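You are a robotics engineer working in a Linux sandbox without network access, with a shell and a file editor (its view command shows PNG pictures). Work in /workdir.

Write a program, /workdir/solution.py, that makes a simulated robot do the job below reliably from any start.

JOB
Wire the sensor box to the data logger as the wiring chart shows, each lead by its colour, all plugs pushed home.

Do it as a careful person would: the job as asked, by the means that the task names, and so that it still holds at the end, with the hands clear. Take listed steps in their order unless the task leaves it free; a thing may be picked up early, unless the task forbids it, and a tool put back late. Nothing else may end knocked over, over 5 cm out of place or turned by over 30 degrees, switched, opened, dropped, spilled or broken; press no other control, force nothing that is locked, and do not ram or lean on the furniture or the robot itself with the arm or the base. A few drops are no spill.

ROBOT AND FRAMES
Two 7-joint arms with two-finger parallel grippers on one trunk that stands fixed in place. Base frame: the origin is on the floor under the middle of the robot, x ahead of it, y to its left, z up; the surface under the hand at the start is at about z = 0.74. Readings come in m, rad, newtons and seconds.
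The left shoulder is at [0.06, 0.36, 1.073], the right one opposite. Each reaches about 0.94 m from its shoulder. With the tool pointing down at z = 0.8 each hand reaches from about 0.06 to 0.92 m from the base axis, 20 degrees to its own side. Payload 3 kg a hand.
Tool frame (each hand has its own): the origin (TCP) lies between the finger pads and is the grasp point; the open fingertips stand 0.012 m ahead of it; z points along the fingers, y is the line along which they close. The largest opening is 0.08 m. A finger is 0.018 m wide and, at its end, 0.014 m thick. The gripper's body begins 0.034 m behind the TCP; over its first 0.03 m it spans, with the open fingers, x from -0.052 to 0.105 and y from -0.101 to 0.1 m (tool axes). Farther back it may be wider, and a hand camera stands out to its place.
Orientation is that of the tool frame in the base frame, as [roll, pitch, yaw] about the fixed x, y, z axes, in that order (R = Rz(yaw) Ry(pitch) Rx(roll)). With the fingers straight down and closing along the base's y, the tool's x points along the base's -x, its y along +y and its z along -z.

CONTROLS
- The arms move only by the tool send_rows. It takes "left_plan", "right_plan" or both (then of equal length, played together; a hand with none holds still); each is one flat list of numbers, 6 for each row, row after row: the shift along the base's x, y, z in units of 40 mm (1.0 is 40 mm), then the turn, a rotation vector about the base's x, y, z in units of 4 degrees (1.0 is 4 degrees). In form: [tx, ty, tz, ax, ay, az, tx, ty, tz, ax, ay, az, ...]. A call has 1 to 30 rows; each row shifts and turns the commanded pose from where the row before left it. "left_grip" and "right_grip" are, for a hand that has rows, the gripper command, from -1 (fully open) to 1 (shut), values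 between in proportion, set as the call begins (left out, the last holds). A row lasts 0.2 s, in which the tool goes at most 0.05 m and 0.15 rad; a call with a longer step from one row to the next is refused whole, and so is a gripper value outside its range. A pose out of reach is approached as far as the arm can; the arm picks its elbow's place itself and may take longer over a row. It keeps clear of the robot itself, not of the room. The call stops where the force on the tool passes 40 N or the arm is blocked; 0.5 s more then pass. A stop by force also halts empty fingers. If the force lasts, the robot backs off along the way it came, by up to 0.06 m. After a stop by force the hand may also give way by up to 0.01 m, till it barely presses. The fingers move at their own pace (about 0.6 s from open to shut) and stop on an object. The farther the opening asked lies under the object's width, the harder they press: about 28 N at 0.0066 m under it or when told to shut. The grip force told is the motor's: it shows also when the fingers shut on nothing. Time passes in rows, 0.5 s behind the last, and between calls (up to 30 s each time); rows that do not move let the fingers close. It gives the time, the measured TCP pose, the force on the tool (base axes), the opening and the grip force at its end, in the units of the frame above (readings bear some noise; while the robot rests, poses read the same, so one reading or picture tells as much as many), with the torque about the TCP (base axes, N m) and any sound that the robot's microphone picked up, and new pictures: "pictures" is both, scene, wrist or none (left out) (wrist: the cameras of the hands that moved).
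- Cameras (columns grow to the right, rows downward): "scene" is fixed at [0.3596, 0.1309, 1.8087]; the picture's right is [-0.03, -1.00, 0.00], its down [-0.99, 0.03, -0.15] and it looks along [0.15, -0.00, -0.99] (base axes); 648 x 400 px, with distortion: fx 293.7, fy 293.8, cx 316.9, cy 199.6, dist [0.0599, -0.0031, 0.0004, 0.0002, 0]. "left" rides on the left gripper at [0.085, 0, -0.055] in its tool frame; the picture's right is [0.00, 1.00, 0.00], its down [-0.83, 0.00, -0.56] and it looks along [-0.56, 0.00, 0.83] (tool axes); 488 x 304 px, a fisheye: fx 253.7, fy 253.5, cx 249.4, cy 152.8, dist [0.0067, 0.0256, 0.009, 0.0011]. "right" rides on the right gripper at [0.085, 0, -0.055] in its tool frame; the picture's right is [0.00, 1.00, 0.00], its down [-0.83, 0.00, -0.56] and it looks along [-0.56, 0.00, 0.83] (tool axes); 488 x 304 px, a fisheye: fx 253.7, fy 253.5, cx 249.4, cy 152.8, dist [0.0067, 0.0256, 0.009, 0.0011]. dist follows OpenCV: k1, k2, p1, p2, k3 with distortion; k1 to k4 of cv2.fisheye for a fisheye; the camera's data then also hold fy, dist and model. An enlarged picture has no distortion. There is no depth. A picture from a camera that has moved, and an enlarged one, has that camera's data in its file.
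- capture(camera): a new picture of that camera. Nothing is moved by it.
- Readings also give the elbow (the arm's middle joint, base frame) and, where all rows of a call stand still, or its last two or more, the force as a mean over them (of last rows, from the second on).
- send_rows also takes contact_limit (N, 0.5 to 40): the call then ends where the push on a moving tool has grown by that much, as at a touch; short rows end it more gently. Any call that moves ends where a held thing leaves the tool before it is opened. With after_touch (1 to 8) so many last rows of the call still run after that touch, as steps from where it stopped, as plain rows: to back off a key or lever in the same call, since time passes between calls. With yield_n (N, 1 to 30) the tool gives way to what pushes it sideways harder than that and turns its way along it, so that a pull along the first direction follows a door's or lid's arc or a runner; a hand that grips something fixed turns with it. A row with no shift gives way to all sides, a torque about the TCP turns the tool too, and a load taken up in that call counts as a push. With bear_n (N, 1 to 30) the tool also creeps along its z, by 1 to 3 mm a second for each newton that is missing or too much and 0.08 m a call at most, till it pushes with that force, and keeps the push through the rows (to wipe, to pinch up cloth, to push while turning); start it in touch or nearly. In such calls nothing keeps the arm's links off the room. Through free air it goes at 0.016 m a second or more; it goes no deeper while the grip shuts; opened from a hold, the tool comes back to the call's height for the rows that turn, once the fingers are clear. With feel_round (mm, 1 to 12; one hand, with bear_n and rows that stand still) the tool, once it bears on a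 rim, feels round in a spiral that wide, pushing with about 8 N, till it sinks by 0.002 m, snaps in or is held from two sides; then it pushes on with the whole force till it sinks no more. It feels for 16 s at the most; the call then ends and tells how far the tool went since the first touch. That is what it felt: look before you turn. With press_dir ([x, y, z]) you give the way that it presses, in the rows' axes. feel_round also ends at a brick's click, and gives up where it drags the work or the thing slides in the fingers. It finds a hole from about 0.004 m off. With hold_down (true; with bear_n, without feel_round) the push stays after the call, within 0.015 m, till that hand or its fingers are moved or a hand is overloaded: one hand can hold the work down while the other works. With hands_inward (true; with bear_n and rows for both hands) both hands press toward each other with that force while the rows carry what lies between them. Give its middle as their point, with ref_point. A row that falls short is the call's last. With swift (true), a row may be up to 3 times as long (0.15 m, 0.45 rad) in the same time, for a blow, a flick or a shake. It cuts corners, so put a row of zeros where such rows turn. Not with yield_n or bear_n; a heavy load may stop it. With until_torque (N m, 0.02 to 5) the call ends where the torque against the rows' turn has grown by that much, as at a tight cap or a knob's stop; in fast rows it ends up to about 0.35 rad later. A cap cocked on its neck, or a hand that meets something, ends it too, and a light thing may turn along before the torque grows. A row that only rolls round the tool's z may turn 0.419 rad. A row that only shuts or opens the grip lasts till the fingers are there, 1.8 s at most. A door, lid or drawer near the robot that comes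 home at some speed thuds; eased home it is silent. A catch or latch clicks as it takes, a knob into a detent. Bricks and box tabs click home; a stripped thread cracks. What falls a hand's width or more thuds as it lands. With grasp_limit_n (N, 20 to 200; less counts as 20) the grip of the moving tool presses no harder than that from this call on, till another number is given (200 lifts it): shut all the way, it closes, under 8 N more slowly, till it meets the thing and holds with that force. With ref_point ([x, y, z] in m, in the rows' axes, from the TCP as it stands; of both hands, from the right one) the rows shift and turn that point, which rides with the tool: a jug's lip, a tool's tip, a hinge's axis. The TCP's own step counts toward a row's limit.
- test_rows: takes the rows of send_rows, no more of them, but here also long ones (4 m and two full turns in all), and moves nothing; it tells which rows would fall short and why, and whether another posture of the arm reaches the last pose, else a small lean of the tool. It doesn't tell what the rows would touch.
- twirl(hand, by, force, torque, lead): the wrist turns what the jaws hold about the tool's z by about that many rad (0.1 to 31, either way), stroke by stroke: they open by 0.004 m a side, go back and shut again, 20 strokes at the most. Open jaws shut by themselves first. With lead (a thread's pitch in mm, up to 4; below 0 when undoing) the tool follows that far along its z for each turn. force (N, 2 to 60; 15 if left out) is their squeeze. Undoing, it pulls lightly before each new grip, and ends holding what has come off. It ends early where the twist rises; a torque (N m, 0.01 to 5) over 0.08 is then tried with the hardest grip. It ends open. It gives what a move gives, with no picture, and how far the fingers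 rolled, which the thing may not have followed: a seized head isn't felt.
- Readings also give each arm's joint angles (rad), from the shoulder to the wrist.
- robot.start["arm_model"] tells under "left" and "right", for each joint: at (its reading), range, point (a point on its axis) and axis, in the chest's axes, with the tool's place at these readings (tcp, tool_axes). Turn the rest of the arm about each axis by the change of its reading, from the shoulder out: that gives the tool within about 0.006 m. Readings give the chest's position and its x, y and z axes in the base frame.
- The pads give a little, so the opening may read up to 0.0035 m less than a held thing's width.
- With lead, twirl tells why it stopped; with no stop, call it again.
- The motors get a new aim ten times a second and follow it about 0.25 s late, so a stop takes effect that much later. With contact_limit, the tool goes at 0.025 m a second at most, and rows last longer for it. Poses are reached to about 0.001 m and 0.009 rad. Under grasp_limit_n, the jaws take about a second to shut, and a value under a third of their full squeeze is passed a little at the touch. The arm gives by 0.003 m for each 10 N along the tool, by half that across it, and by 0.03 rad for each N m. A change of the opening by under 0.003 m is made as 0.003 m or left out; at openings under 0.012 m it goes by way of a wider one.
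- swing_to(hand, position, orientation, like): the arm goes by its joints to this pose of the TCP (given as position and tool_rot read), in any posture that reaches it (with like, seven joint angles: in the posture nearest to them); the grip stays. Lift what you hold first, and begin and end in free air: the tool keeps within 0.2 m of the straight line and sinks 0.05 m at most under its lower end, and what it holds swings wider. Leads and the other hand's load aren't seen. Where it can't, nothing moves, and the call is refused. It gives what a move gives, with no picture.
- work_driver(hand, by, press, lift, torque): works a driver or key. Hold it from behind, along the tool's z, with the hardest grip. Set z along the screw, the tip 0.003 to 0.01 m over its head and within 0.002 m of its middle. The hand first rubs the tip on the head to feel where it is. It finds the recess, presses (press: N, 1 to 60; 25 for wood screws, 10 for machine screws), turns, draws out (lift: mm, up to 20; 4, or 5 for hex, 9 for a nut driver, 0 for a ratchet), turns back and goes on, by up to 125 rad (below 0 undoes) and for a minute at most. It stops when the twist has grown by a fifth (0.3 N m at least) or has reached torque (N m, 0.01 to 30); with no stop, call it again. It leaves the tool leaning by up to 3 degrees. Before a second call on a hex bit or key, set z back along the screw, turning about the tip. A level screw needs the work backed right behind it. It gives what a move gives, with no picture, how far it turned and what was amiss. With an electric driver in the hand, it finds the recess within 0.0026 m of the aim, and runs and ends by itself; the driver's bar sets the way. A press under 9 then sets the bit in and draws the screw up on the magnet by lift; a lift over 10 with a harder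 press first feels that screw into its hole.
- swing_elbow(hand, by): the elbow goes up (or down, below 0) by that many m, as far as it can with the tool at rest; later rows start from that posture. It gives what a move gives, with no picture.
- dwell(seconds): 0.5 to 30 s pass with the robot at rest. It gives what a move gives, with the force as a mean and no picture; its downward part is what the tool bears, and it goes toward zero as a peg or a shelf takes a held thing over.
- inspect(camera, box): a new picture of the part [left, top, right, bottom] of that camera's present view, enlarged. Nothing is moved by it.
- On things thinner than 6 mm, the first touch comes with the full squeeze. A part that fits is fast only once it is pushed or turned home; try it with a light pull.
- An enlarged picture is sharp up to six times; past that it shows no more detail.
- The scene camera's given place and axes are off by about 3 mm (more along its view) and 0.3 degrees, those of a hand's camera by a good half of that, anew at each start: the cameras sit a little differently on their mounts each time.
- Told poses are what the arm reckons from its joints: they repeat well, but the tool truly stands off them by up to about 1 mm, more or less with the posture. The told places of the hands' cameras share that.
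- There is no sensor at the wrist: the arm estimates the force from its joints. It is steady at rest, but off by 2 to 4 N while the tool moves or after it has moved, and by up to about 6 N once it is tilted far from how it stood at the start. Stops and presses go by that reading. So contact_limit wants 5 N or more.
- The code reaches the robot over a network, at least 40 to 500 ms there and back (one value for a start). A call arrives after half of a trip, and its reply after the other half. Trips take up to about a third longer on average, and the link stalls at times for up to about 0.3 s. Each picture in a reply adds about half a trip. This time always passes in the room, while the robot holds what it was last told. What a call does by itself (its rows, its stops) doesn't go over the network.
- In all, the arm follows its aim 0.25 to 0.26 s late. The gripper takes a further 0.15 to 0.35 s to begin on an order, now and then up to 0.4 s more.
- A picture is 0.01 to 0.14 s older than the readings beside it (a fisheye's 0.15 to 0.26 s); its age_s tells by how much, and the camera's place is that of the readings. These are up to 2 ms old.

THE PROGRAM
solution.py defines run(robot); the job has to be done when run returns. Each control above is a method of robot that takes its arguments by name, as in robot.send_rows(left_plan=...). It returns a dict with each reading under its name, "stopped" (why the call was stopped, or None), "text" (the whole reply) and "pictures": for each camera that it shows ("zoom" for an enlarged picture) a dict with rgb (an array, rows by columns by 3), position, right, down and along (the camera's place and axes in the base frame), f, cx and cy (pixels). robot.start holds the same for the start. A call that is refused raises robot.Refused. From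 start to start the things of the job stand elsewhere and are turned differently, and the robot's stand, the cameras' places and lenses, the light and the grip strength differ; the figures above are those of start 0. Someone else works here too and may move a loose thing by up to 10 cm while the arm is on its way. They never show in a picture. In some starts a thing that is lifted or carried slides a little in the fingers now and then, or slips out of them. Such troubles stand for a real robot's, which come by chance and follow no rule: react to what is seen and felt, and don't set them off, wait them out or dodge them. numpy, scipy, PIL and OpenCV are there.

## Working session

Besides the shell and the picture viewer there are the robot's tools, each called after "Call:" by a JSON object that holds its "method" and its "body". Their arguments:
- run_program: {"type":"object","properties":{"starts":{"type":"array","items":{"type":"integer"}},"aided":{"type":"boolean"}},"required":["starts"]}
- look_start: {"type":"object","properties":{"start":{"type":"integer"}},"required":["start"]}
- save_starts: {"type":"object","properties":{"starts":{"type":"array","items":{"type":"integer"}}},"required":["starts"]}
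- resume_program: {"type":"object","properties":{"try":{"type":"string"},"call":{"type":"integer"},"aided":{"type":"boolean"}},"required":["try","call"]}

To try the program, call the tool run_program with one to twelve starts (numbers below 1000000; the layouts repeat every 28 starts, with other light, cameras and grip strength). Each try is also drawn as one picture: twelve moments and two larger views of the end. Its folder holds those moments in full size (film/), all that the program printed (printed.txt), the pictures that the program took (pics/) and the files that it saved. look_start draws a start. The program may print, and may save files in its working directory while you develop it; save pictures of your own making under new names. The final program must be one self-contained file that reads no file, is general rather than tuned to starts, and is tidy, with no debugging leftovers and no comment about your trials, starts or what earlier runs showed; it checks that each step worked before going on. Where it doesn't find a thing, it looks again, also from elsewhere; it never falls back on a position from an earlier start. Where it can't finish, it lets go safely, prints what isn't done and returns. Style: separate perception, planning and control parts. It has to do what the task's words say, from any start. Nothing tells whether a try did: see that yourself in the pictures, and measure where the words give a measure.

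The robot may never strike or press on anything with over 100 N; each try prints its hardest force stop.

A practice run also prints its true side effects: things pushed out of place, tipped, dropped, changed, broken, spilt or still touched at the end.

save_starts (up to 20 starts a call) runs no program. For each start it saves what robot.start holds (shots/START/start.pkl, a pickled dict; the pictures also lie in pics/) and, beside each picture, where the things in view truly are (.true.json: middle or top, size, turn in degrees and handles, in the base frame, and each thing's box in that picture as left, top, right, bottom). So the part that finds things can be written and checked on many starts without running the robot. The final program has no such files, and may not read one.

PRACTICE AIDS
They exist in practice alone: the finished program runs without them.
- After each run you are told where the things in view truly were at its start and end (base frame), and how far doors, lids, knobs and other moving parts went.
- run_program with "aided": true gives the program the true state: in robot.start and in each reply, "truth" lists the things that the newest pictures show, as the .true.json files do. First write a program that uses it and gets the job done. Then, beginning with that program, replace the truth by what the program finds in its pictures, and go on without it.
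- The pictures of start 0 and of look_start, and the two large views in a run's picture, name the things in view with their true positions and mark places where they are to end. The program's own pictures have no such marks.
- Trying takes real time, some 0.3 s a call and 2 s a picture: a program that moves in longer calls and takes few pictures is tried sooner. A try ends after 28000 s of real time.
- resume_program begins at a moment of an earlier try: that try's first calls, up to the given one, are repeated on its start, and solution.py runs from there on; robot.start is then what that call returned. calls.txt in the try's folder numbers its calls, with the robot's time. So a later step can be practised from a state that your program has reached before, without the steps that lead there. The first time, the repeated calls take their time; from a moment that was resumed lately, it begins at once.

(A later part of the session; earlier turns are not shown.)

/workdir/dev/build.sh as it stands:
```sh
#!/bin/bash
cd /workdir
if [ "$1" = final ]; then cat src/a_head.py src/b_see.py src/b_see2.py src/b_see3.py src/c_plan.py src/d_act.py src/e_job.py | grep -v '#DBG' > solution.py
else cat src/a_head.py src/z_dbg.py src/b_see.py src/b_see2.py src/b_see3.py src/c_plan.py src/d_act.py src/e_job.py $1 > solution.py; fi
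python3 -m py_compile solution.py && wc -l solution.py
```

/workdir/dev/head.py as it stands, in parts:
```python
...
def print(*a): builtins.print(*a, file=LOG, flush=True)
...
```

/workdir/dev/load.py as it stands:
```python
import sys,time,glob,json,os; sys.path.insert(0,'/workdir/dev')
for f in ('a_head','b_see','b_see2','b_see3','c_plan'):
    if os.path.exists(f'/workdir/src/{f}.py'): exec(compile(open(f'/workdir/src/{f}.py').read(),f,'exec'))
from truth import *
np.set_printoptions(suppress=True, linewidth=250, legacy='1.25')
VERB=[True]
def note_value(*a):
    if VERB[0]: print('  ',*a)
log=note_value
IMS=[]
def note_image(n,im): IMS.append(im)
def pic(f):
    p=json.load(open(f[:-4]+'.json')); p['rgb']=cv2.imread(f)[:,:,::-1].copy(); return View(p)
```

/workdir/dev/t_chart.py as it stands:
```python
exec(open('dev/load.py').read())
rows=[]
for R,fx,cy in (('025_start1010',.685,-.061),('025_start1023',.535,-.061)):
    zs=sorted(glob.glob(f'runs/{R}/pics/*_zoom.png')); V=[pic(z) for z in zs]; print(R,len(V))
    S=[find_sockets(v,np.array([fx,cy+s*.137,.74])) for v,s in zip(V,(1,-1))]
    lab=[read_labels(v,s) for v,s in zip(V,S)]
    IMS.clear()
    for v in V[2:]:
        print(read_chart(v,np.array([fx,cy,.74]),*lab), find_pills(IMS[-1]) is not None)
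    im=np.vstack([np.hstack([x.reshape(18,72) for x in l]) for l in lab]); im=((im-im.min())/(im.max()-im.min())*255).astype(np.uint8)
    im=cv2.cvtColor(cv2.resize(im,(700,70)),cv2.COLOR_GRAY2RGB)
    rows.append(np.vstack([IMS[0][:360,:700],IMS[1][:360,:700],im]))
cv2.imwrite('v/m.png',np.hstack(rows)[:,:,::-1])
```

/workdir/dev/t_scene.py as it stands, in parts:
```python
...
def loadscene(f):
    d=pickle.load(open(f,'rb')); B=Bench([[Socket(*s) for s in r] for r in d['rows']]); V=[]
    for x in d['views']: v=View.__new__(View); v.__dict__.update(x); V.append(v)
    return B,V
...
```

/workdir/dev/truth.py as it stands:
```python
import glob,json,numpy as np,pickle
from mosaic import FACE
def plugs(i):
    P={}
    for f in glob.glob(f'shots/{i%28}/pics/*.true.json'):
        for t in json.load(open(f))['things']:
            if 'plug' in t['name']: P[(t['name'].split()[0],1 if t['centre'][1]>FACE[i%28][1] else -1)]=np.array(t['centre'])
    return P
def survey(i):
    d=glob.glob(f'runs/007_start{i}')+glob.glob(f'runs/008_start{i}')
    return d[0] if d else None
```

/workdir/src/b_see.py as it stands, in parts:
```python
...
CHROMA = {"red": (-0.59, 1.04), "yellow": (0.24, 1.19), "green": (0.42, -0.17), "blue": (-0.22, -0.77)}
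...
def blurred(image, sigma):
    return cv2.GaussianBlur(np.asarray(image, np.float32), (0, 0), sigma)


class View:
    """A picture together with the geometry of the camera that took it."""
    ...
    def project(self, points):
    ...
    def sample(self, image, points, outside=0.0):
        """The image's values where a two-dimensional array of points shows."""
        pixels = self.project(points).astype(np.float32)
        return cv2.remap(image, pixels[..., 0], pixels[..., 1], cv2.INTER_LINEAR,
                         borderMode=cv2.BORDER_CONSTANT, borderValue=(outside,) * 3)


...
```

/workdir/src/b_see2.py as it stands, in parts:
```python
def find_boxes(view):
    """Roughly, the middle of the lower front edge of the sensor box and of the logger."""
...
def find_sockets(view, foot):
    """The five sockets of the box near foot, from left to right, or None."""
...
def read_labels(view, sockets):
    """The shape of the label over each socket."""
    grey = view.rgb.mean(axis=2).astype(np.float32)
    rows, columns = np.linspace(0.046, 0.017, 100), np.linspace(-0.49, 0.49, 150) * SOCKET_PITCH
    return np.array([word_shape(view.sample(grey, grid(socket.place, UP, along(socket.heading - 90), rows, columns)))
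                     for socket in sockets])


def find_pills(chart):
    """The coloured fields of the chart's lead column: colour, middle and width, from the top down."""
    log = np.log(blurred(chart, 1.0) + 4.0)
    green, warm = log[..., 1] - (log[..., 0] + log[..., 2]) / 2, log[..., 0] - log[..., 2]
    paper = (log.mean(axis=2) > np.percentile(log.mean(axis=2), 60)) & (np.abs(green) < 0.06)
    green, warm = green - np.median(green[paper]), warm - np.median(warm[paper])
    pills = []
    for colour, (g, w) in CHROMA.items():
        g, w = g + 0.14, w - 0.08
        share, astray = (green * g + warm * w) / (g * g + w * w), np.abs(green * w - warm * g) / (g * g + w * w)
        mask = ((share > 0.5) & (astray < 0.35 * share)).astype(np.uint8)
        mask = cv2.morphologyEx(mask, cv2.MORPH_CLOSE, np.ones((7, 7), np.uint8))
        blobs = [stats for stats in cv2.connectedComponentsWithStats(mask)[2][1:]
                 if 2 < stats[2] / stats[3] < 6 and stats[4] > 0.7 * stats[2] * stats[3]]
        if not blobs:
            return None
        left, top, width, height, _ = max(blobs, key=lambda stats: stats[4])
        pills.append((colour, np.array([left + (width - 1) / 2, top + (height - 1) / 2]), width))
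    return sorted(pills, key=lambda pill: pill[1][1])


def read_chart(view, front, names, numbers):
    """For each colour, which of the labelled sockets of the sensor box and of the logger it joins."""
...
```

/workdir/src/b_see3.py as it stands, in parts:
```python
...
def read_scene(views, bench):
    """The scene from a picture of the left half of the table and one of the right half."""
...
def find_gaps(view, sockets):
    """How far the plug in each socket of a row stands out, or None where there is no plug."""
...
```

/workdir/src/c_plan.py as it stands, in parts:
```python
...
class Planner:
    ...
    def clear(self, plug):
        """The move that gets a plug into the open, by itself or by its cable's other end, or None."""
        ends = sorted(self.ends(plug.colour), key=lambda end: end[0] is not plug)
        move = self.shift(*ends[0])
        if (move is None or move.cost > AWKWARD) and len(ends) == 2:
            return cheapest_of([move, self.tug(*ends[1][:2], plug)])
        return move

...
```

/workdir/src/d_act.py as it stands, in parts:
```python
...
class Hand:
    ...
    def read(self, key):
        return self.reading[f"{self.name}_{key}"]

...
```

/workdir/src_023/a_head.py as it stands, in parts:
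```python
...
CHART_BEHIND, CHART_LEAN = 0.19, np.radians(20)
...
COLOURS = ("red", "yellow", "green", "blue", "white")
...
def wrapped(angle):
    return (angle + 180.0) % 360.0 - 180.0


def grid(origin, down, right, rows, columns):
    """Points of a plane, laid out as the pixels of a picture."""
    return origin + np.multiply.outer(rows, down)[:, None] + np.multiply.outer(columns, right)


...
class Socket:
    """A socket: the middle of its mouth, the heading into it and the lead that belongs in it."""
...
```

View /workdir/v/m.png

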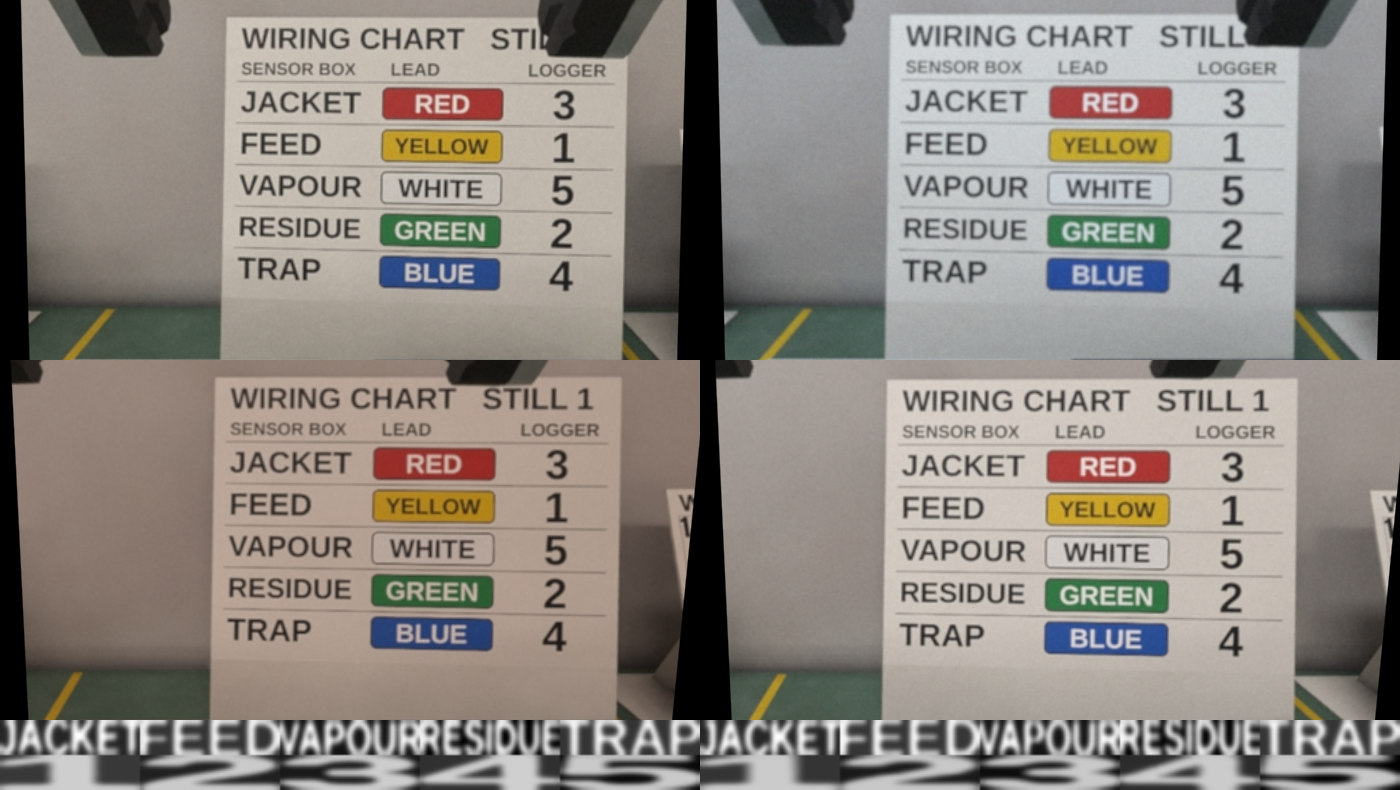

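```bash
cd /workdir && cat > dev/t_pill.py <<'E'
exec(open('dev/load.py').read())
VERB[0]=False
slope=np.array([np.sin(CHART_LEAN),0,np.cos(CHART_LEAN)])
out=[]
for R,fx,cy in (('025_start1010',.685,-.061),('025_start1023',.535,-.061)):
    for z in sorted(glob.glob(f'runs/{R}/pics/*_zoom.png'))[2:]:
        v=pic(z); chart=v.sample(v.rgb,grid(np.array([fx+CHART_BEHIND,cy,.74]),slope,[0,-1,0],np.arange(.42,.06,-.001),np.arange(-.35,.35,.001)))
        log_=np.log(blurred(chart,1.0)+4); green,warm=log_[...,1]-(log_[...,0]+log_[...,2])/2,log_[...,0]-log_[...,2]
        paper=(log_.mean(2)>np.percentile(log_.mean(2),60))&(np.abs(green)<.06)
        green,warm=green-np.median(green[paper]),warm-np.median(warm[paper]); s=''; ms=0
        for c,(g,w) in CHROMA.items():
            g,w=g+.14,w-.08; sh,a=(green*g+warm*w)/(g*g+w*w),np.abs(green*w-warm*g)/(g*g+w*w)
            m=cv2.morphologyEx(((sh>.5)&(a<.35*sh)).astype(np.uint8),cv2.MORPH_CLOSE,np.ones((7,7),np.uint8)); ms=ms|m
            st=max([t for t in cv2.connectedComponentsWithStats(m)[2][1:] if t[1]<300],key=lambda t:t[4]); s+=f' {c[0]} {st[2]}x{st[3]} fill {st[4]/st[2]/st[3]:.2f}'
        print(R[-4:],f'paper {paper.mean():.2f}',s); out.append(ms[60:310,340:540]*255)
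cv2.imwrite('v/m.png',np.hstack(out))
E
python3 dev/t_pill.py
```

```text
1010 paper 0.40  r 118x30 fill 0.84 y 120x31 fill 0.96 g 119x32 fill 0.67 b 119x33 fill 0.83
1010 paper 0.40  r 120x30 fill 0.86 y 121x31 fill 0.97 g 119x31 fill 0.64 b 120x33 fill 0.82
1010 paper 0.40  r 117x30 fill 0.83 y 118x31 fill 0.96 g 117x32 fill 0.66 b 119x32 fill 0.84
1023 paper 0.40  r 120x30 fill 0.73 y 121x32 fill 0.93 g 120x32 fill 0.52 b 121x33 fill 0.78
1023 paper 0.40  r 121x30 fill 0.82 y 122x32 fill 0.96 g 121x32 fill 0.66 b 122x33 fill 0.84
1023 paper 0.40  r 118x30 fill 0.67 y 120x31 fill 0.96 g 119x31 fill 0.57 b 120x33 fill 0.78
```

```bash
cd /workdir && python3 - <<'E'
def sub(f,a,b):
    p='/workdir/src/'+f; s=open(p).read(); assert s.count(a)==1,(f,a,s.count(a)); open(p,'w').write(s.replace(a,b))
sub('b_see2.py','''    paper = (log.mean(axis=2) > np.percentile(log.mean(axis=2), 60)) & (np.abs(green) < 0.06)
''','''    paper = log.mean(axis=2) > np.percentile(log.mean(axis=2), 60)
''')
sub('b_see2.py','''        mask = cv2.morphologyEx(mask, cv2.MORPH_CLOSE, np.ones((7, 7), np.uint8))
        blobs = [stats for stats in cv2.connectedComponentsWithStats(mask)[2][1:]
                 if 2 < stats[2] / stats[3] < 6 and stats[4] > 0.7 * stats[2] * stats[3]]
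        if not blobs:
            return None
        left, top, width, height, _ = max(blobs, key=lambda stats: stats[4])
''','''        mask = cv2.morphologyEx(mask, cv2.MORPH_OPEN, np.ones((2, 2), np.uint8))
        mask = cv2.morphologyEx(mask, cv2.MORPH_CLOSE, np.ones((15, 15), np.uint8))
        hulls = map(cv2.convexHull, cv2.findContours(mask, cv2.RETR_EXTERNAL, cv2.CHAIN_APPROX_SIMPLE)[0])
        fields = [(cv2.contourArea(hull), *cv2.boundingRect(hull)) for hull in hulls]
        fields = [(area, left, top, width, height) for area, left, top, width, height in fields
                  if 2 < width / height < 6 and area > 0.7 * width * height and top + height < len(mask)]
        if not fields:
            return None
        _, left, top, width, height = max(fields)
''')
sub('b_see2.py','''        mask = cv2.morphologyEx(mask, cv2.MORPH_OPEN, np.ones((2, 2), np.uint8))
''','''        mask = cv2.medianBlur(mask, 3)
''')
E
python3 dev/t_chart.py | grep -v "chart [0-9]" | cut -c1-200; ls shots | wc -l; ls shots | tr '\n' ' '
```

```text
025_start1010 5
   sockets [ 0.683   0.0779 -0.021   0.043 ] 0.88033676 1.0
   sockets [ 0.6831 -0.1976 -0.1154  0.0423] 0.5418844 0.9998002
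{'red': (0, 2), 'yellow': (1, 0), 'white': (2, 4), 'green': (3, 1), 'blue': (4, 3)} True
{'red': (0, 2), 'yellow': (1, 0), 'white': (2, 4), 'green': (3, 1), 'blue': (4, 3)} True
{'red': (0, 2), 'yellow': (1, 0), 'white': (2, 4), 'green': (3, 1), 'blue': (4, 3)} True
025_start1023 5
   sockets [0.5326 0.0755 0.2046 0.0426] 0.87787646 1.0
   sockets [ 0.5355 -0.1961 -0.0068  0.0432] 0.439715 0.99775815
{'red': (0, 2), 'yellow': (1, 0), 'white': (2, 4), 'green': (3, 1), 'blue': (4, 3)} True
{'red': (0, 2), 'yellow': (1, 0), 'white': (2, 4), 'green': (3, 1), 'blue': (4, 3)} True
{'red': (0, 2), 'yellow': (1, 0), 'white': (2, 4), 'green': (3, 1), 'blue': (4, 3)} True
28
0 1 10 11 12 13 14 15 16 17 18 19 2 20 21 22 23 24 25 26 27 3 4 5 6 7 8 9 
```

Call:
{"method": "save_starts", "body": {"starts": [2000,2001,2002,2003,2004,2005,2006,2007,2008,2009,2010,2011,2012,2013,2014,2015,2016,2017,2018,2019]}}

```text
shots/2000: start.pkl, pics/000_scene.true.json, pics/000_right.true.json, pics/000_left.true.json
shots/2001: start.pkl, pics/000_scene.true.json, pics/000_right.true.json, pics/000_left.true.json
shots/2002: start.pkl, pics/000_scene.true.json, pics/000_right.true.json, pics/000_left.true.json
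shots/2003: start.pkl, pics/000_scene.true.json, pics/000_right.true.json, pics/000_left.true.json
shots/2004: start.pkl, pics/000_scene.true.json, pics/000_right.true.json, pics/000_left.true.json
shots/2005: start.pkl, pics/000_scene.true.json, pics/000_right.true.json, pics/000_left.true.json
shots/2006: start.pkl, pics/000_scene.true.json, pics/000_right.true.json, pics/000_left.true.json
shots/2007: start.pkl, pics/000_scene.true.json, pics/000_right.true.json, pics/000_left.true.json
shots/2008: start.pkl, pics/000_scene.true.json, pics/000_right.true.json, pics/000_left.true.json
shots/2009: start.pkl, pics/000_scene.true.json, pics/000_right.true.json, pics/000_left.true.json
shots/2010: start.pkl, pics/000_scene.true.json, pics/000_right.true.json, pics/000_left.true.json
shots/2011: start.pkl, pics/000_scene.true.json, pics/000_right.true.json, pics/000_left.true.json
shots/2012: start.pkl, pics/000_scene.true.json, pics/000_right.true.json, pics/000_left.true.json
shots/2013: start.pkl, pics/000_scene.true.json, pics/000_right.true.json, pics/000_left.true.json
shots/2014: start.pkl, pics/000_scene.true.json, pics/000_right.true.json, pics/000_left.true.json
shots/2015: start.pkl, pics/000_scene.true.json, pics/000_right.true.json, pics/000_left.true.json
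shots/2016: start.pkl, pics/000_scene.true.json, pics/000_right.true.json, pics/000_left.true.json
shots/2017: start.pkl, pics/000_scene.true.json, pics/000_right.true.json, pics/000_left.true.json
shots/2018: start.pkl, pics/000_scene.true.json, pics/000_right.true.json, pics/000_left.true.json
shots/2019: start.pkl, pics/000_scene.true.json, pics/000_right.true.json, pics/000_left.true.json
```

Call:
{"method": "save_starts", "body": {"starts": [2020,2021,2022,2023,2024,2025,2026,2027,2028,2029,2030,2031,2032,2033,2034,2035,2036,2037,2038,2039]}}

```text
shots/2020: start.pkl, pics/000_scene.true.json, pics/000_right.true.json, pics/000_left.true.json
shots/2021: start.pkl, pics/000_scene.true.json, pics/000_right.true.json, pics/000_left.true.json
shots/2022: start.pkl, pics/000_scene.true.json, pics/000_right.true.json, pics/000_left.true.json
shots/2023: start.pkl, pics/000_scene.true.json, pics/000_right.true.json, pics/000_left.true.json
shots/2024: start.pkl, pics/000_scene.true.json, pics/000_right.true.json, pics/000_left.true.json
shots/2025: start.pkl, pics/000_scene.true.json, pics/000_right.true.json, pics/000_left.true.json
shots/2026: start.pkl, pics/000_scene.true.json, pics/000_right.true.json, pics/000_left.true.json
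shots/2027: start.pkl, pics/000_scene.true.json, pics/000_right.true.json, pics/000_left.true.json
shots/2028: start.pkl, pics/000_scene.true.json, pics/000_right.true.json, pics/000_left.true.json
shots/2029: start.pkl, pics/000_scene.true.json, pics/000_right.true.json, pics/000_left.true.json
shots/2030: start.pkl, pics/000_scene.true.json, pics/000_right.true.json, pics/000_left.true.json
shots/2031: start.pkl, pics/000_scene.true.json, pics/000_right.true.json, pics/000_left.true.json
shots/2032: start.pkl, pics/000_scene.true.json, pics/000_right.true.json, pics/000_left.true.json
shots/2033: start.pkl, pics/000_scene.true.json, pics/000_right.true.json, pics/000_left.true.json
shots/2034: start.pkl, pics/000_scene.true.json, pics/000_right.true.json, pics/000_left.true.json
shots/2035: start.pkl, pics/000_scene.true.json, pics/000_right.true.json, pics/000_left.true.json
shots/2036: start.pkl, pics/000_scene.true.json, pics/000_right.true.json, pics/000_left.true.json
shots/2037: start.pkl, pics/000_scene.true.json, pics/000_right.true.json, pics/000_left.true.json
shots/2038: start.pkl, pics/000_scene.true.json, pics/000_right.true.json, pics/000_left.true.json
shots/2039: start.pkl, pics/000_scene.true.json, pics/000_right.true.json, pics/000_left.true.json
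```

Call:
{"method": "save_starts", "body": {"starts": [2040,2041,2042,2043,2044,2045,2046,2047,2048,2049,2050,2051,2052,2053,2054,2055,2056,2057,2058,2059]}}

```text
shots/2040: start.pkl, pics/000_scene.true.json, pics/000_right.true.json, pics/000_left.true.json
shots/2041: start.pkl, pics/000_scene.true.json, pics/000_right.true.json, pics/000_left.true.json
shots/2042: start.pkl, pics/000_scene.true.json, pics/000_right.true.json, pics/000_left.true.json
shots/2043: start.pkl, pics/000_scene.true.json, pics/000_right.true.json, pics/000_left.true.json
shots/2044: start.pkl, pics/000_scene.true.json, pics/000_right.true.json, pics/000_left.true.json
shots/2045: start.pkl, pics/000_scene.true.json, pics/000_right.true.json, pics/000_left.true.json
shots/2046: start.pkl, pics/000_scene.true.json, pics/000_right.true.json, pics/000_left.true.json
shots/2047: start.pkl, pics/000_scene.true.json, pics/000_right.true.json, pics/000_left.true.json
shots/2048: start.pkl, pics/000_scene.true.json, pics/000_right.true.json, pics/000_left.true.json
shots/2049: start.pkl, pics/000_scene.true.json, pics/000_right.true.json, pics/000_left.true.json
shots/2050: start.pkl, pics/000_scene.true.json, pics/000_right.true.json, pics/000_left.true.json
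shots/2051: start.pkl, pics/000_scene.true.json, pics/000_right.true.json, pics/000_left.true.json
shots/2052: start.pkl, pics/000_scene.true.json, pics/000_right.true.json, pics/000_left.true.json
shots/2053: start.pkl, pics/000_scene.true.json, pics/000_right.true.json, pics/000_left.true.json
shots/2054: start.pkl, pics/000_scene.true.json, pics/000_right.true.json, pics/000_left.true.json
shots/2055: start.pkl, pics/000_scene.true.json, pics/000_right.true.json, pics/000_left.true.json
shots/2056: start.pkl, pics/000_scene.true.json, pics/000_right.true.json, pics/000_left.true.json
shots/2057: start.pkl, pics/000_scene.true.json, pics/000_right.true.json, pics/000_left.true.json
shots/2058: start.pkl, pics/000_scene.true.json, pics/000_right.true.json, pics/000_left.true.json
shots/2059: start.pkl, pics/000_scene.true.json, pics/000_right.true.json, pics/000_left.true.json
```

```bash
cd /workdir && cat > dev/t_cams.py <<'E'
exec(open('dev/load.py').read())
VERB[0]=False
out=[]
dirs=sorted(glob.glob('shots/*'),key=lambda d:int(d.split('/')[1]))+sorted(glob.glob('runs/025_*'))
for d in dirs:
    n=int(d.split('/')[1].replace('025_start','')); fx,cy=FACE[n%28]
    for h in ('left','right'):
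        f=f'{d}/pics/000_{h}.png'
        if not os.path.exists(f): continue
        v=pic(f); P=grid(np.array([fx,cy,.74]),[1,0,0],[0,1,0],np.arange(-.28,-.02,.004),np.arange(-.3,.3,.004))
        px=v.project(P); ok=(px[...,0]>5)&(px[...,0]<483)&(px[...,1]>5)&(px[...,1]<190)
        if ok.sum()<500: continue
        L=np.log(v.sample(blurred(v.rgb,.6),P)[ok]+4); g=L[:,1]-(L[:,0]+L[:,2])/2; w=L[:,0]-L[:,2]
        G=v.rgb.mean(2).astype(np.float32); noise=np.median(np.abs(cv2.Laplacian(G,cv2.CV_32F)))
        gr=lambda I:np.percentile(np.hypot(cv2.Sobel(I,cv2.CV_32F,1,0),cv2.Sobel(I,cv2.CV_32F,0,1)),99.5)
        out.append((n,h=='left',np.median(g),np.median(w),np.exp(np.median(L)),noise,gr(G)/gr(blurred(G,1.5))))
A=np.array(out,float); print(len(A))
for k,name in enumerate(('green','warm','level','noise','sharp'),2):
    o=np.argsort(A[:,k]); print(name,np.percentile(A[:,k],[0,2,10,50,90,98,100]).round(3),'low',[f'{int(a[0])}{"RL"[int(a[1])]}' for a in A[o[:4]]],'high',[f'{int(a[0])}{"RL"[int(a[1])]}' for a in A[o[-4:]]])
print(A[(A[:,0]==1010)|(A[:,0]==1023)].round(3))
E
python3 dev/t_cams.py
```

```text
194
green [0.098 0.118 0.13  0.148 0.171 0.179 0.19 ] low ['19R', '2022R', '12R', '1015R'] high ['3L', '2012L', '1018R', '26L']
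warm [-0.302 -0.193 -0.136 -0.044  0.032  0.072  0.111] low ['1018R', '9L', '20L', '18L'] high ['14R', '14L', '1010L', '10R']
level [ 61.087  68.687  74.91   87.719 106.382 115.742 131.731] low ['2023L', '2022L', '21R', '12L'] high ['2008L', '2019R', '2002R', '15R']
noise [2.    2.    2.333 3.667 5.333 6.    6.   ] low ['2007R', '1029R', '2053R', '2043L'] high ['2005L', '27L', '2027L', '22L']
sharp [1.56  1.606 1.768 2.086 2.474 2.66  2.877] low ['2050L', '2022L', '2014L', '2047L'] high ['2041L', '2037L', '12L', '8R']
[[1010.       1.       0.138    0.092   72.614    2.333    1.844]
 [1010.       0.       0.148   -0.01    71.943    3.667    1.936]
 [1023.       1.       0.145   -0.035   68.995    3.667    1.943]
 [1023.       0.       0.147   -0.152   75.829    4.333    1.789]]
```

```bash
cd /workdir && sed -n 1,14p dev/t_scene.py | cut -c1-200; cat > dev/t_stress.py <<'E'
__name__='x'; exec(open('dev/t_scene.py').read())
import re,copy
VERB[0]=False
rng=np.random.default_rng(int(sys.argv[1]))
WANT={'red':(0,2),'yellow':(1,0),'white':(2,4),'green':(3,1),'blue':(4,3)}
def spoil(v,c):
    v=copy.copy(v); z=v.focal[0]/253.7
    im=blurred(v.rgb,c['blur']*z+.01)*c['gain']*np.exp([c['warm']/2,c['green'],-c['warm']/2])
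    n=cv2.resize(rng.normal(0,c['noise'],(int(im.shape[0]/z)+1,int(im.shape[1]/z)+1,3)),im.shape[1::-1])
    v.rgb=np.clip(im+n,0,255).astype(np.uint8); return v
def mk(d): v=View.__new__(View); v.__dict__=d; return v
bad=Counter(); N=0
for R in sorted(glob.glob('runs/02[34]_*')):
    if not os.path.exists(R+'/check01.pkl'): continue
    n=int(R.split('start')[1]); fx,cy=FACE[n%28]; N+=1
    c=dict(blur=rng.uniform(.4,.8),gain=rng.choice([.72,1.4]),warm=rng.choice([-.12,.12]),green=rng.choice([-.03,.03]),noise=1.5); msg=[]
    b=find_boxes(spoil(pic(R+'/pics/005_left.png'),c))
    if b is None or np.abs(np.array(b)[:,:2]-[[fx,cy+.137],[fx,cy-.137]]).max()>.02: msg.append(f'boxes {b}')
    V=[spoil(pic(z),c) for z in sorted(glob.glob(R+'/pics/*_zoom.png'))[:3]]
    S=[find_sockets(v,np.array([fx,cy+s*.137,.74])) for v,s in zip(V,(1,-1))]
    if not all(S): msg.append('sockets')
    else:
        w=read_chart(V[2],np.array([fx,cy,.74]),*[read_labels(v,s) for v,s in zip(V,S)])
        if w!=WANT: msg.append(f'chart {w} pills {find_pills(IMS[-1]) is not None}')
    for k in (1,5,9):
        B,Vs=loadscene(f'{R}/scene{k:02d}.pkl'); a=read_scene(Vs,B); s=read_scene([spoil(v,c) for v in Vs],B)
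        wanted=Counter(x.colour for x in B.empty); top=lambda sc:[p for col in COLOURS for p in [p for p in sc.plugs if p.colour==col][:wanted[col]]]
        for p in top(a):
            if not any(q.colour==p.colour and np.linalg.norm(q.place-p.place)<.005 and abs(wrapped(q.heading-p.heading))<12 for q in top(s)): msg.append(f'scene{k} {p.colour} {p.score:.2f}')
        d=((s.clutter>0)&(a.clutter==0))[60:200,85:415].sum()
        if d>60: msg.append(f'clutter{k} {d}')
    for k in (1,2):
        d,row=pickle.load(open(f'{R}/check{k:02d}.pkl','rb')); g=find_gaps(spoil(mk(d),c),[Socket(**x) for x in row])
        if any(x is None or x>.0018 for x in g): msg.append(f'gaps{k} {[x and round(x*1e3,1) for x in g]}')
    if msg: print(R[5:],{k:round(float(x),2) for k,x in c.items()},msg,flush=True)
print(N,'runs')
E
(timeout 560 python3 dev/t_stress.py 1 > /tmp/s1.txt 2>&1 & timeout 560 python3 dev/t_stress.py 2 > /tmp/s2.txt 2>&1; wait); cut -c1-330 /tmp/s1.txt /tmp/s2.txt
```

```text
exec(open('dev/load.py').read())
def loadscene(f):
    d=pickle.load(open(f,'rb')); B=Bench([[Socket(*s) for s in r] for r in d['rows']]); V=[]
    for x in d['views']: v=View.__new__(View); v.__dict__.update(x); V.append(v)
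    return B,V
def oldscene(i):
    fx,cy=FACE[i]
    B=Bench([[Socket(np.array([fx,cy+s*.137+(2-k)*.043,.78]),0,dict(r='red',y='yellow',w='white',g='green',b='blue')[c]) for k,c in enumerate(cs)] for s,cs in ((1,'rywgb'),(-1,'ygrbw'))])
    return B,[View(pickle.load(open(f'{survey(i)}/b_{h}.pkl','rb'))[0]) for h in ('left','right')]
RGB=dict(red=(255,40,40),yellow=(255,230,0),green=(0,220,60),blue=(60,120,255),white=(255,255,255))
def render(B,V,S,moves=()):
    off=B.area-B.front
    im=np.where((off[...,1]>0)[...,None],V[0].sample(V[0].rgb,B.area),V[1].sample(V[1].rgb,B.area)).astype(float)
    im[...,0]+=np.minimum(S.clutter*2500,150); im=np.clip(im,0,255).astype(np.uint8)
Traceback (most recent call last):
  File "/workdir/dev/t_stress.py", line 17, in <module>
    b=find_boxes(spoil(pic(R+'/pics/005_left.png'),c))
                       ~~~^^^^^^^^^^^^^^^^^^^^^^^^
  File "<string>", line 13, in pic
FileNotFoundError: [Errno 2] No such file or directory: 'runs/023_start24/pics/005_left.json'
023_start19 {'blur': 0.43, 'gain': 0.72, 'warm': -0.12, 'green': 0.03, 'noise': 1.5} ['scene9 white 0.89']
Traceback (most recent call last):
  File "/workdir/dev/t_stress.py", line 17, in <module>
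    b=find_boxes(spoil(pic(R+'/pics/005_left.png'),c))
                       ~~~^^^^^^^^^^^^^^^^^^^^^^^^
  File "<string>", line 13, in pic
FileNotFoundError: [Errno 2] No such file or directory: 'runs/023_start24/pics/005_left.json'
```

```bash
cd /workdir && ls runs/023_start24/pics | head -12 | tr '\n' ' '; sed -i "s#pic(R+'/pics/005_left.png')#pic(sorted(glob.glob(R+'/pics/*_left.png'))[1])#" dev/t_stress.py; (timeout 560 python3 dev/t_stress.py 1 > /tmp/s1.txt 2>&1 & timeout 560 python3 dev/t_stress.py 2 > /tmp/s2.txt 2>&1; wait); cut -c1-330 /tmp/s1.txt /tmp/s2.txt
```

```text
000_left.json 000_left.png 000_right.json 000_right.png 000_scene.json 000_scene.png 004_left.json 004_left.png 009_zoom.json 009_zoom.png 016_zoom.json 016_zoom.png 024_start54 {'blur': 0.63, 'gain': 1.4, 'warm': 0.12, 'green': -0.03, 'noise': 1.5} ['scene5 yellow 0.95']
16 runs
023_start19 {'blur': 0.43, 'gain': 0.72, 'warm': -0.12, 'green': 0.03, 'noise': 1.5} ['scene9 white 0.89']
16 runs
```

```bash
cd /workdir && cat > dev/t_chart2.py <<'E'
exec(open('dev/load.py').read())
import copy
VERB[0]=False
rng=np.random.default_rng(5)
WANT={'red':(0,2),'yellow':(1,0),'white':(2,4),'green':(3,1),'blue':(4,3)}
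def spoil(v,c):
    v=copy.copy(v); z=v.focal[0]/253.7
    im=blurred(v.rgb,c['blur']*z+.01)*c['gain']*np.exp([c['warm']/2,c['green'],-c['warm']/2])
    v.rgb=np.clip(im+rng.normal(0,2,im.shape),0,255).astype(np.uint8); return v
n=bad=0
for R in sorted(glob.glob('runs/02[1-5]_*')):
    k=int(R.split('start')[1]); fx,cy=FACE[k%28]
    if R.endswith('023_start25'): continue
    V=[pic(z) for z in sorted(glob.glob(R+'/pics/*_zoom.png'))[:3]]
    S=[find_sockets(v,np.array([fx,cy+s*.137,.74])) for v,s in zip(V,(1,-1))]
    for t in range(5):
        c=dict(blur=rng.uniform(.3,.9),gain=rng.uniform(.7,1.4),warm=rng.uniform(-.2,.2),green=rng.uniform(-.05,.05))
        W=[spoil(v,c) for v in V] if t else V
        w=read_chart(W[2],np.array([fx,cy,.74]),*[read_labels(v,s) for v,s in zip(W,S)]); n+=1
        if w!=WANT: bad+=1; print(R,t,{a:round(b,2) for a,b in c.items()},w,find_pills(IMS[-1]) is not None)
        IMS.clear()
print(n,bad)
E
timeout 500 python3 dev/t_chart2.py | cut -c1-200; dev/build.sh
```

```text
210 0
1420 solution.py
```

Call:
{"method": "run_program", "body": {"starts": [1010,1023,2050,2022,2014,2023,2008,2005]}}

```text
start 1010: the program ran to its end; ended at 974 s after 653 calls; force stops 0; side effects: none; picture: runs/029_start1010/film.png
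truly, at the start (base frame, m): red lead middle [0.563, -0.027, 0.743]; red plug middle [0.567, 0.232, 0.747], turned -94.0 degrees; red plug middle [0.559, -0.285, 0.747], turned -87.0 degrees; yellow lead middle [0.443, -0.078, 0.743]; yellow plug middle [0.45, 0.18, 0.747], turned -93.0 degrees; yellow plug middle [0.437, -0.337, 0.747], turned -87.0 degrees; white lead middle [0.527, -0.054, 0.743]; white plug middle [0.527, 0.205, 0.747], turned -71.0 degrees; white plug middle [0.527, -0.312, 0.747], turned -87.0 degrees; green lead middle [0.618, -0.05, 0.743]; green plug middle [0.617, 0.208, 0.747], turned -76.0 degrees; green plug middle [0.619, -0.309, 0.747], turned -82.0 degrees; blue lead middle [0.488, -0.038, 0.743]; blue plug middle [0.495, 0.22, 0.747], turned -85.0 degrees; blue plug middle [0.48, -0.297, 0.747], turned -86.0 degrees; dropping funnel middle [0.53, 0.319, 0.808], turned -180.0 degrees
truly, at the end (base frame, m): red lead middle [0.582, -0.014, 0.756]; red plug middle [0.681, 0.162, 0.78], turned -81.0 degrees; red plug middle [0.681, -0.196, 0.78], turned -19.0 degrees; yellow lead middle [0.551, 0.011, 0.759]; yellow plug middle [0.681, 0.119, 0.78], turned 89.0 degrees; yellow plug middle [0.681, -0.11, 0.78], turned -93.0 degrees; white lead middle [0.58, -0.099, 0.763]; white plug middle [0.681, 0.076, 0.78], turned 7.0 degrees; white plug middle [0.681, -0.282, 0.78], turned -12.0 degrees; green lead middle [0.55, -0.046, 0.755]; green plug middle [0.681, 0.033, 0.78], turned -30.0 degrees; green plug middle [0.681, -0.153, 0.78], turned 126.0 degrees; blue lead middle [0.552, -0.116, 0.758]; blue plug middle [0.681, -0.01, 0.78], turned -8.0 degrees; blue plug middle [0.681, -0.239, 0.78], turned -2.0 degrees; long roller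 middle [0.449, -0.547, 0.758], turned -90.0 degrees
Trying the green lead again: stopped in row 7 (left hand): the held thing left the tool.
Trying the green lead again: stopped in row 2 (left hand): the held thing left the tool.
Trying the green lead again: stopped in row 5 (right hand): the held thing left the tool.
g90 g135!(pose is now the measured one) g125!(pose is now the measured one) g180 g45!(pose is now the measured one) g180 g180 G g90 G R R W W B B Y behind Y reseat reseat

start 1023: the program ran to its end; ended at 833 s after 499 calls; force stops 0; side effects: none; picture: runs/029_start1023/film.png
truly, at the start (base frame, m): red lead middle [0.506, -0.104, 0.743]; red plug middle [0.504, 0.154, 0.747], turned -93.0 degrees; red plug middle [0.507, -0.363, 0.747], turned -86.0 degrees; yellow lead middle [0.278, -0.044, 0.743]; yellow plug middle [0.284, 0.215, 0.747], turned -93.0 degrees; yellow plug middle [0.272, -0.302, 0.747], turned -87.0 degrees; white lead middle [0.37, -0.042, 0.743]; white plug middle [0.367, 0.217, 0.747], turned -69.0 degrees; white plug middle [0.373, -0.3, 0.747], turned -86.0 degrees; green lead middle [0.46, -0.02, 0.743]; green plug middle [0.435, 0.237, 0.747], turned -71.0 degrees; green plug middle [0.485, -0.277, 0.747], turned -77.0 degrees; blue lead middle [0.319, -0.056, 0.743]; blue plug middle [0.331, 0.203, 0.747], turned -86.0 degrees; blue plug middle [0.307, -0.314, 0.747], turned -87.0 degrees; coil condenser middle [0.5, 0.322, 0.819], turned 180.0 degrees
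truly, at the end (base frame, m): red lead middle [0.432, -0.015, 0.756]; red plug middle [0.531, 0.162, 0.78], turned -73.0 degrees; red plug middle [0.531, -0.196, 0.78], turned -33.0 degrees; yellow lead middle [0.402, 0.013, 0.76]; yellow plug middle [0.531, 0.119, 0.78], turned -67.0 degrees; yellow plug middle [0.531, -0.11, 0.78], turned -39.0 degrees; white lead middle [0.433, -0.099, 0.757]; white plug middle [0.531, 0.076, 0.78], turned -63.0 degrees; white plug middle [0.531, -0.282, 0.78], turned -76.0 degrees; green lead middle [0.399, -0.051, 0.756]; green plug middle [0.531, 0.033, 0.78], turned 80.0 degrees; green plug middle [0.531, -0.153, 0.78], turned -122.0 degrees; blue lead middle [0.402, -0.117, 0.758]; blue plug middle [0.531, -0.01, 0.78], turned -64.0 degrees; blue plug middle [0.531, -0.239, 0.78], turned 137.0 degrees; glass kettle middle [0.503, 0.575, 0.81], turned -90.0 degrees
r180 r90 g0 g90 G G R R W W B B Y Y

start 2050: the program ran to its end; ended at 823 s after 549 calls; force stops 0; side effects: none; picture: runs/029_start2050/film.png
truly, at the start (base frame, m): red lead middle [0.544, 0.081, 0.743]; red plug middle [0.603, 0.333, 0.747], turned -98.0 degrees; red plug middle [0.482, -0.169, 0.747], turned -79.0 degrees; yellow lead middle [0.33, -0.018, 0.743]; yellow plug middle [0.332, 0.24, 0.747], turned -92.0 degrees; yellow plug middle [0.328, -0.277, 0.747], turned -86.0 degrees; white lead middle [0.458, -0.018, 0.743]; white plug middle [0.45, 0.241, 0.747], turned -67.0 degrees; white plug middle [0.465, -0.276, 0.747], turned -86.0 degrees; green lead middle [0.529, -0.003, 0.743]; green plug middle [0.52, 0.252, 0.747], turned -50.0 degrees; green plug middle [0.532, -0.259, 0.747], turned -84.0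 degrees; blue lead middle [0.375, -0.051, 0.743]; blue plug middle [0.373, 0.207, 0.747], turned -83.0 degrees; blue plug middle [0.376, -0.31, 0.747], turned -84.0 degrees; long roller middle [0.469, -0.377, 0.758], turned -90.0 degrees
truly, at the end (base frame, m): red lead middle [0.481, 0.036, 0.761]; red plug middle [0.581, 0.212, 0.78], turned -46.0 degrees; red plug middle [0.581, -0.146, 0.78], turned -144.0 degrees; yellow lead middle [0.451, 0.059, 0.76]; yellow plug middle [0.581, 0.169, 0.78], turned 179.0 degrees; yellow plug middle [0.581, -0.06, 0.78], turned -95.0 degrees; white lead middle [0.481, -0.05, 0.761]; white plug middle [0.581, 0.126, 0.78], turned 67.0 degrees; white plug middle [0.581, -0.232, 0.78], turned -89.0 degrees; green lead middle [0.452, 0.008, 0.754]; green plug middle [0.581, 0.083, 0.78], turned -59.0 degrees; green plug middle [0.581, -0.103, 0.78], turned 139.0 degrees; blue lead middle [0.452, -0.065, 0.758]; blue plug middle [0.581, 0.04, 0.78], turned 54.0 degrees; blue plug middle [0.581, -0.189, 0.78], turned -94.0 degrees; dropping funnel middle [0.43, 0.369, 0.808], turned -180.0 degrees
r90 r0 r0 r55 g180 g90 G G R R W W B B Y Y

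start 2022: the program ran to its end; ended at 893 s after 527 calls; force stops 0; side effects: none; picture: runs/029_start2022/film.png
truly, at the start (base frame, m): red lead middle [0.544, 0.081, 0.743]; red plug middle [0.603, 0.333, 0.747], turned -98.0 degrees; red plug middle [0.482, -0.169, 0.747], turned -79.0 degrees; yellow lead middle [0.33, -0.018, 0.743]; yellow plug middle [0.332, 0.24, 0.747], turned -92.0 degrees; yellow plug middle [0.328, -0.277, 0.747], turned -86.0 degrees; white lead middle [0.458, -0.018, 0.743]; white plug middle [0.45, 0.241, 0.747], turned -67.0 degrees; white plug middle [0.465, -0.276, 0.747], turned -86.0 degrees; green lead middle [0.529, -0.003, 0.743]; green plug middle [0.52, 0.252, 0.747], turned -50.0 degrees; green plug middle [0.532, -0.259, 0.747], turned -84.0 degrees; blue lead middle [0.375, -0.051, 0.743]; blue plug middle [0.373, 0.207, 0.747], turned -83.0 degrees; blue plug middle [0.376, -0.31, 0.747], turned -84.0 degrees; coil condenser middle [0.55, 0.373, 0.819], turned -180.0 degrees
truly, at the end (base frame, m): red lead middle [0.48, 0.031, 0.758]; red plug middle [0.581, 0.212, 0.78], turned -81.0 degrees; red plug middle [0.581, -0.146, 0.78], turned -155.0 degrees; yellow lead middle [0.452, 0.06, 0.758]; yellow plug middle [0.581, 0.169, 0.78], turned -21.0 degrees; yellow plug middle [0.581, -0.06, 0.78], turned -142.0 degrees; white lead middle [0.48, -0.051, 0.761]; white plug middle [0.581, 0.126, 0.78], turned -1.0 degrees; white plug middle [0.581, -0.232, 0.78], turned -85.0 degrees; green lead middle [0.471, -0.013, 0.756]; green plug middle [0.581, 0.083, 0.78], turned -54.0 degrees; green plug middle [0.581, -0.103, 0.78], turned -95.0 degrees; blue lead middle [0.452, -0.065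, 0.757]; blue plug middle [0.581, 0.04, 0.78], turned -61.0 degrees; blue plug middle [0.581, -0.189, 0.78], turned -79.0 degrees; dropping funnel middle [0.43, 0.369, 0.808], turned -180.0 degrees
r90 r0 r125 R g90 g90 G G R W W B B Y Y

start 2014: the program ran to its end; ended at 743 s after 474 calls; force stops 0; side effects: none; picture: runs/029_start2014/film.png
truly, at the start (base frame, m): red lead middle [0.583, 0.081, 0.743]; red plug middle [0.584, 0.334, 0.747], turned -87.0 degrees; red plug middle [0.573, -0.169, 0.747], turned -167.0 degrees; yellow lead middle [0.438, 0.012, 0.743]; yellow plug middle [0.44, 0.271, 0.747], turned -92.0 degrees; yellow plug middle [0.437, -0.246, 0.747], turned -86.0 degrees; white lead middle [0.592, -0.002, 0.746]; white plug middle [0.589, 0.254, 0.747], turned -120.0 degrees; white plug middle [0.586, -0.257, 0.747], turned -16.0 degrees; green lead middle [0.589, 0.006, 0.743]; green plug middle [0.55, 0.255, 0.747], turned -73.0 degrees; green plug middle [0.623, -0.244, 0.747], turned -80.0 degrees; blue lead middle [0.495, 0.085, 0.743]; blue plug middle [0.502, 0.343, 0.747], turned -84.0 degrees; blue plug middle [0.489, -0.173, 0.747], turned -86.0 degrees; dropping funnel middle [0.53, 0.419, 0.808], turned 180.0 degrees
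truly, at the end (base frame, m): red lead middle [0.581, 0.084, 0.759]; red plug middle [0.681, 0.262, 0.78], turned 84.0 degrees; red plug middle [0.681, -0.096, 0.78], turned 7.0 degrees; yellow lead middle [0.552, 0.109, 0.759]; yellow plug middle [0.681, 0.219, 0.78], turned 166.0 degrees; yellow plug middle [0.681, -0.01, 0.78], turned 123.0 degrees; white lead middle [0.582, -0.003, 0.756]; white plug middle [0.681, 0.176, 0.78], turned 21.0 degrees; white plug middle [0.681, -0.182, 0.78], turned 173.0 degrees; green lead middle [0.572, 0.025, 0.757]; green plug middle [0.681, 0.133, 0.78], turned 78.0 degrees; green plug middle [0.681, -0.053, 0.78], turned 160.0 degrees; blue lead middle [0.552, -0.014, 0.757]; blue plug middle [0.681, 0.09, 0.78], turned -19.0 degrees; blue plug middle [0.681, -0.139, 0.78], turned -26.0 degrees; dropping funnel middle [0.53, 0.419, 0.808], turned 180.0 degrees
g180 G G w90 w0 W W r0 R R B B Y Y

start 2023: the program ran to its end; ended at 802 s after 500 calls; force stops 0; side effects: none; picture: runs/029_start2023/film.png
truly, at the start (base frame, m): red lead middle [0.557, -0.035, 0.744]; red plug middle [0.518, 0.216, 0.747], turned -77.0 degrees; red plug middle [0.609, -0.285, 0.747], turned -61.0 degrees; yellow lead middle [0.376, -0.026, 0.743]; yellow plug middle [0.364, 0.232, 0.747], turned -89.0 degrees; yellow plug middle [0.388, -0.284, 0.747], turned -83.0 degrees; white lead middle [0.474, 0.026, 0.743]; white plug middle [0.48, 0.284, 0.747], turned -71.0 degrees; white plug middle [0.469, -0.233, 0.747], turned -88.0 degrees; green lead middle [0.552, -0.048, 0.743]; green plug middle [0.552, 0.211, 0.747], turned 2.0 degrees; green plug middle [0.558, -0.307, 0.747], turned -82.0 degrees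; blue lead middle [0.415, -0.025, 0.743]; blue plug middle [0.404, 0.233, 0.747], turned -80.0 degrees; blue plug middle [0.427, -0.284, 0.747], turned -82.0 degrees; coil condenser middle [0.6, 0.372, 0.819], turned 180.0 degrees
truly, at the end (base frame, m): red lead middle [0.533, 0.024, 0.761]; red plug middle [0.631, 0.212, 0.78], turned -6.0 degrees; red plug middle [0.631, -0.146, 0.78], turned 178.0 degrees; yellow lead middle [0.501, 0.059, 0.759]; yellow plug middle [0.631, 0.169, 0.78], turned -156.0 degrees; yellow plug middle [0.631, -0.06, 0.78], turned 172.0 degrees; white lead middle [0.538, -0.04, 0.758]; white plug middle [0.631, 0.126, 0.78], turned 62.0 degrees; white plug middle [0.631, -0.232, 0.78], turned 42.0 degrees; green lead middle [0.499, -0.025, 0.755]; green plug middle [0.631, 0.083, 0.78], turned -33.0 degrees; green plug middle [0.631, -0.103, 0.78], turned -112.0 degrees; blue lead middle [0.502, -0.064, 0.759]; blue plug middle [0.631, 0.04, 0.78], turned 27.0 degrees; blue plug middle [0.631, -0.189, 0.78], turned -93.0 degrees; dropping funnel middle [0.48, 0.369, 0.808], turned 180.0 degrees
r90 r90 R g90 g0 G G R W W B B Y Y

start 2008: the program ran to its end; ended at 887 s after 567 calls; force stops 0; side effects: none; picture: runs/029_start2008/film.png
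truly, at the start (base frame, m): red lead middle [0.594, 0.119, 0.743]; red plug middle [0.6, 0.376, 0.747], turned -84.0 degrees; red plug middle [0.529, -0.127, 0.747], turned -154.0 degrees; yellow lead middle [0.387, 0.084, 0.743]; yellow plug middle [0.375, 0.342, 0.747], turned -89.0 degrees; yellow plug middle [0.4, -0.174, 0.747], turned -83.0 degrees; white lead middle [0.467, 0.078, 0.743]; white plug middle [0.463, 0.337, 0.747], turned -69.0 degrees; white plug middle [0.472, -0.18, 0.747], turned -86.0 degrees; green lead middle [0.557, 0.136, 0.743]; green plug middle [0.536, 0.388, 0.747], turned -80.0 degrees; green plug middle [0.569, -0.115, 0.747], turned -78.0 degrees; blue lead middle [0.432, 0.112, 0.743]; blue plug middle [0.427, 0.37, 0.747], turned -82.0 degrees; blue plug middle [0.436, -0.147, 0.747], turned -83.0 degrees; long roller middle [0.519, -0.277, 0.758], turned -90.0 degrees
truly, at the end (base frame, m): red lead middle [0.532, 0.132, 0.756]; red plug middle [0.631, 0.312, 0.78], turned 148.0 degrees; red plug middle [0.631, -0.046, 0.78], turned 169.0 degrees; yellow lead middle [0.501, 0.159, 0.759]; yellow plug middle [0.631, 0.269, 0.78], turned 168.0 degrees; yellow plug middle [0.631, 0.04, 0.78], turned 131.0 degrees; white lead middle [0.53, 0.052, 0.761]; white plug middle [0.631, 0.226, 0.78], turned 132.0 degrees; white plug middle [0.631, -0.132, 0.78], turned -140.0 degrees; green lead middle [0.514, 0.107, 0.761]; green plug middle [0.631, 0.183, 0.78], turned -36.0 degrees; green plug middle [0.631, -0.003, 0.78], turned -90.0 degrees; blue lead middle [0.501, 0.033, 0.758]; blue plug middle [0.631, 0.14, 0.78], turned 110.0 degrees; blue plug middle [0.631, -0.089, 0.78], turned -142.0 degrees; dropping funnel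 middle [0.48, 0.469, 0.808], turned -180.0 degrees
r90 r0 r90 g90 g0 g45 g0 g180 G G R r55 R W W B B Y Y

start 2005: the program ran to its end; ended at 1094 s after 584 calls; force stops 0; side effects: none; picture: runs/029_start2005/film.png
truly, at the start (base frame, m): red lead middle [0.555, 0.155, 0.743]; red plug middle [0.555, 0.414, 0.747], turned -93.0 degrees; red plug middle [0.555, -0.103, 0.747], turned -86.0 degrees; yellow lead middle [0.33, 0.146, 0.743]; yellow plug middle [0.334, 0.405, 0.747], turned -92.0 degrees; yellow plug middle [0.326, -0.112, 0.747], turned -87.0 degrees; white lead middle [0.454, 0.121, 0.743]; white plug middle [0.44, 0.379, 0.747], turned -67.0 degrees; white plug middle [0.468, -0.137, 0.747], turned -84.0 degrees; green lead middle [0.511, 0.141, 0.743]; green plug middle [0.513, 0.4, 0.747], turned -77.0 degrees; green plug middle [0.509, -0.117, 0.747], turned -83.0 degrees; blue lead middle [0.397, 0.131, 0.743]; blue plug middle [0.399, 0.389, 0.747], turned -83.0 degrees; blue plug middle [0.394, -0.128, 0.747], turned -85.0 degrees; long roller middle [0.469, -0.227, 0.758], turned -90.0 degrees
truly, at the end (base frame, m): red lead middle [0.482, 0.183, 0.758]; red plug middle [0.581, 0.362, 0.78], turned 90.0 degrees; red plug middle [0.581, 0.004, 0.78], turned 173.0 degrees; yellow lead middle [0.452, 0.209, 0.759]; yellow plug middle [0.581, 0.319, 0.78], turned 152.0 degrees; yellow plug middle [0.581, 0.09, 0.78], turned -126.0 degrees; white lead middle [0.48, 0.1, 0.759]; white plug middle [0.581, 0.276, 0.78], turned 131.0 degrees; white plug middle [0.581, -0.082, 0.78], turned 148.0 degrees; green lead middle [0.464, 0.159, 0.755]; green plug middle [0.581, 0.233, 0.78], turned -36.0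 degrees; green plug middle [0.581, 0.047, 0.78], turned -100.0 degrees; blue lead middle [0.452, 0.082, 0.757]; blue plug middle [0.581, 0.19, 0.78], turned 90.0 degrees; blue plug middle [0.581, -0.039, 0.78], turned 170.0 degrees; dropping funnel middle [0.43, 0.519, 0.808], turned 180.0 degrees
Trying the yellow lead again: the arm cannot follow the path.
r90 r180 r125 R g55 g90 g90 G g180 G R W W B B Y Y!(e arm cannot follow the path) y0 Y
```

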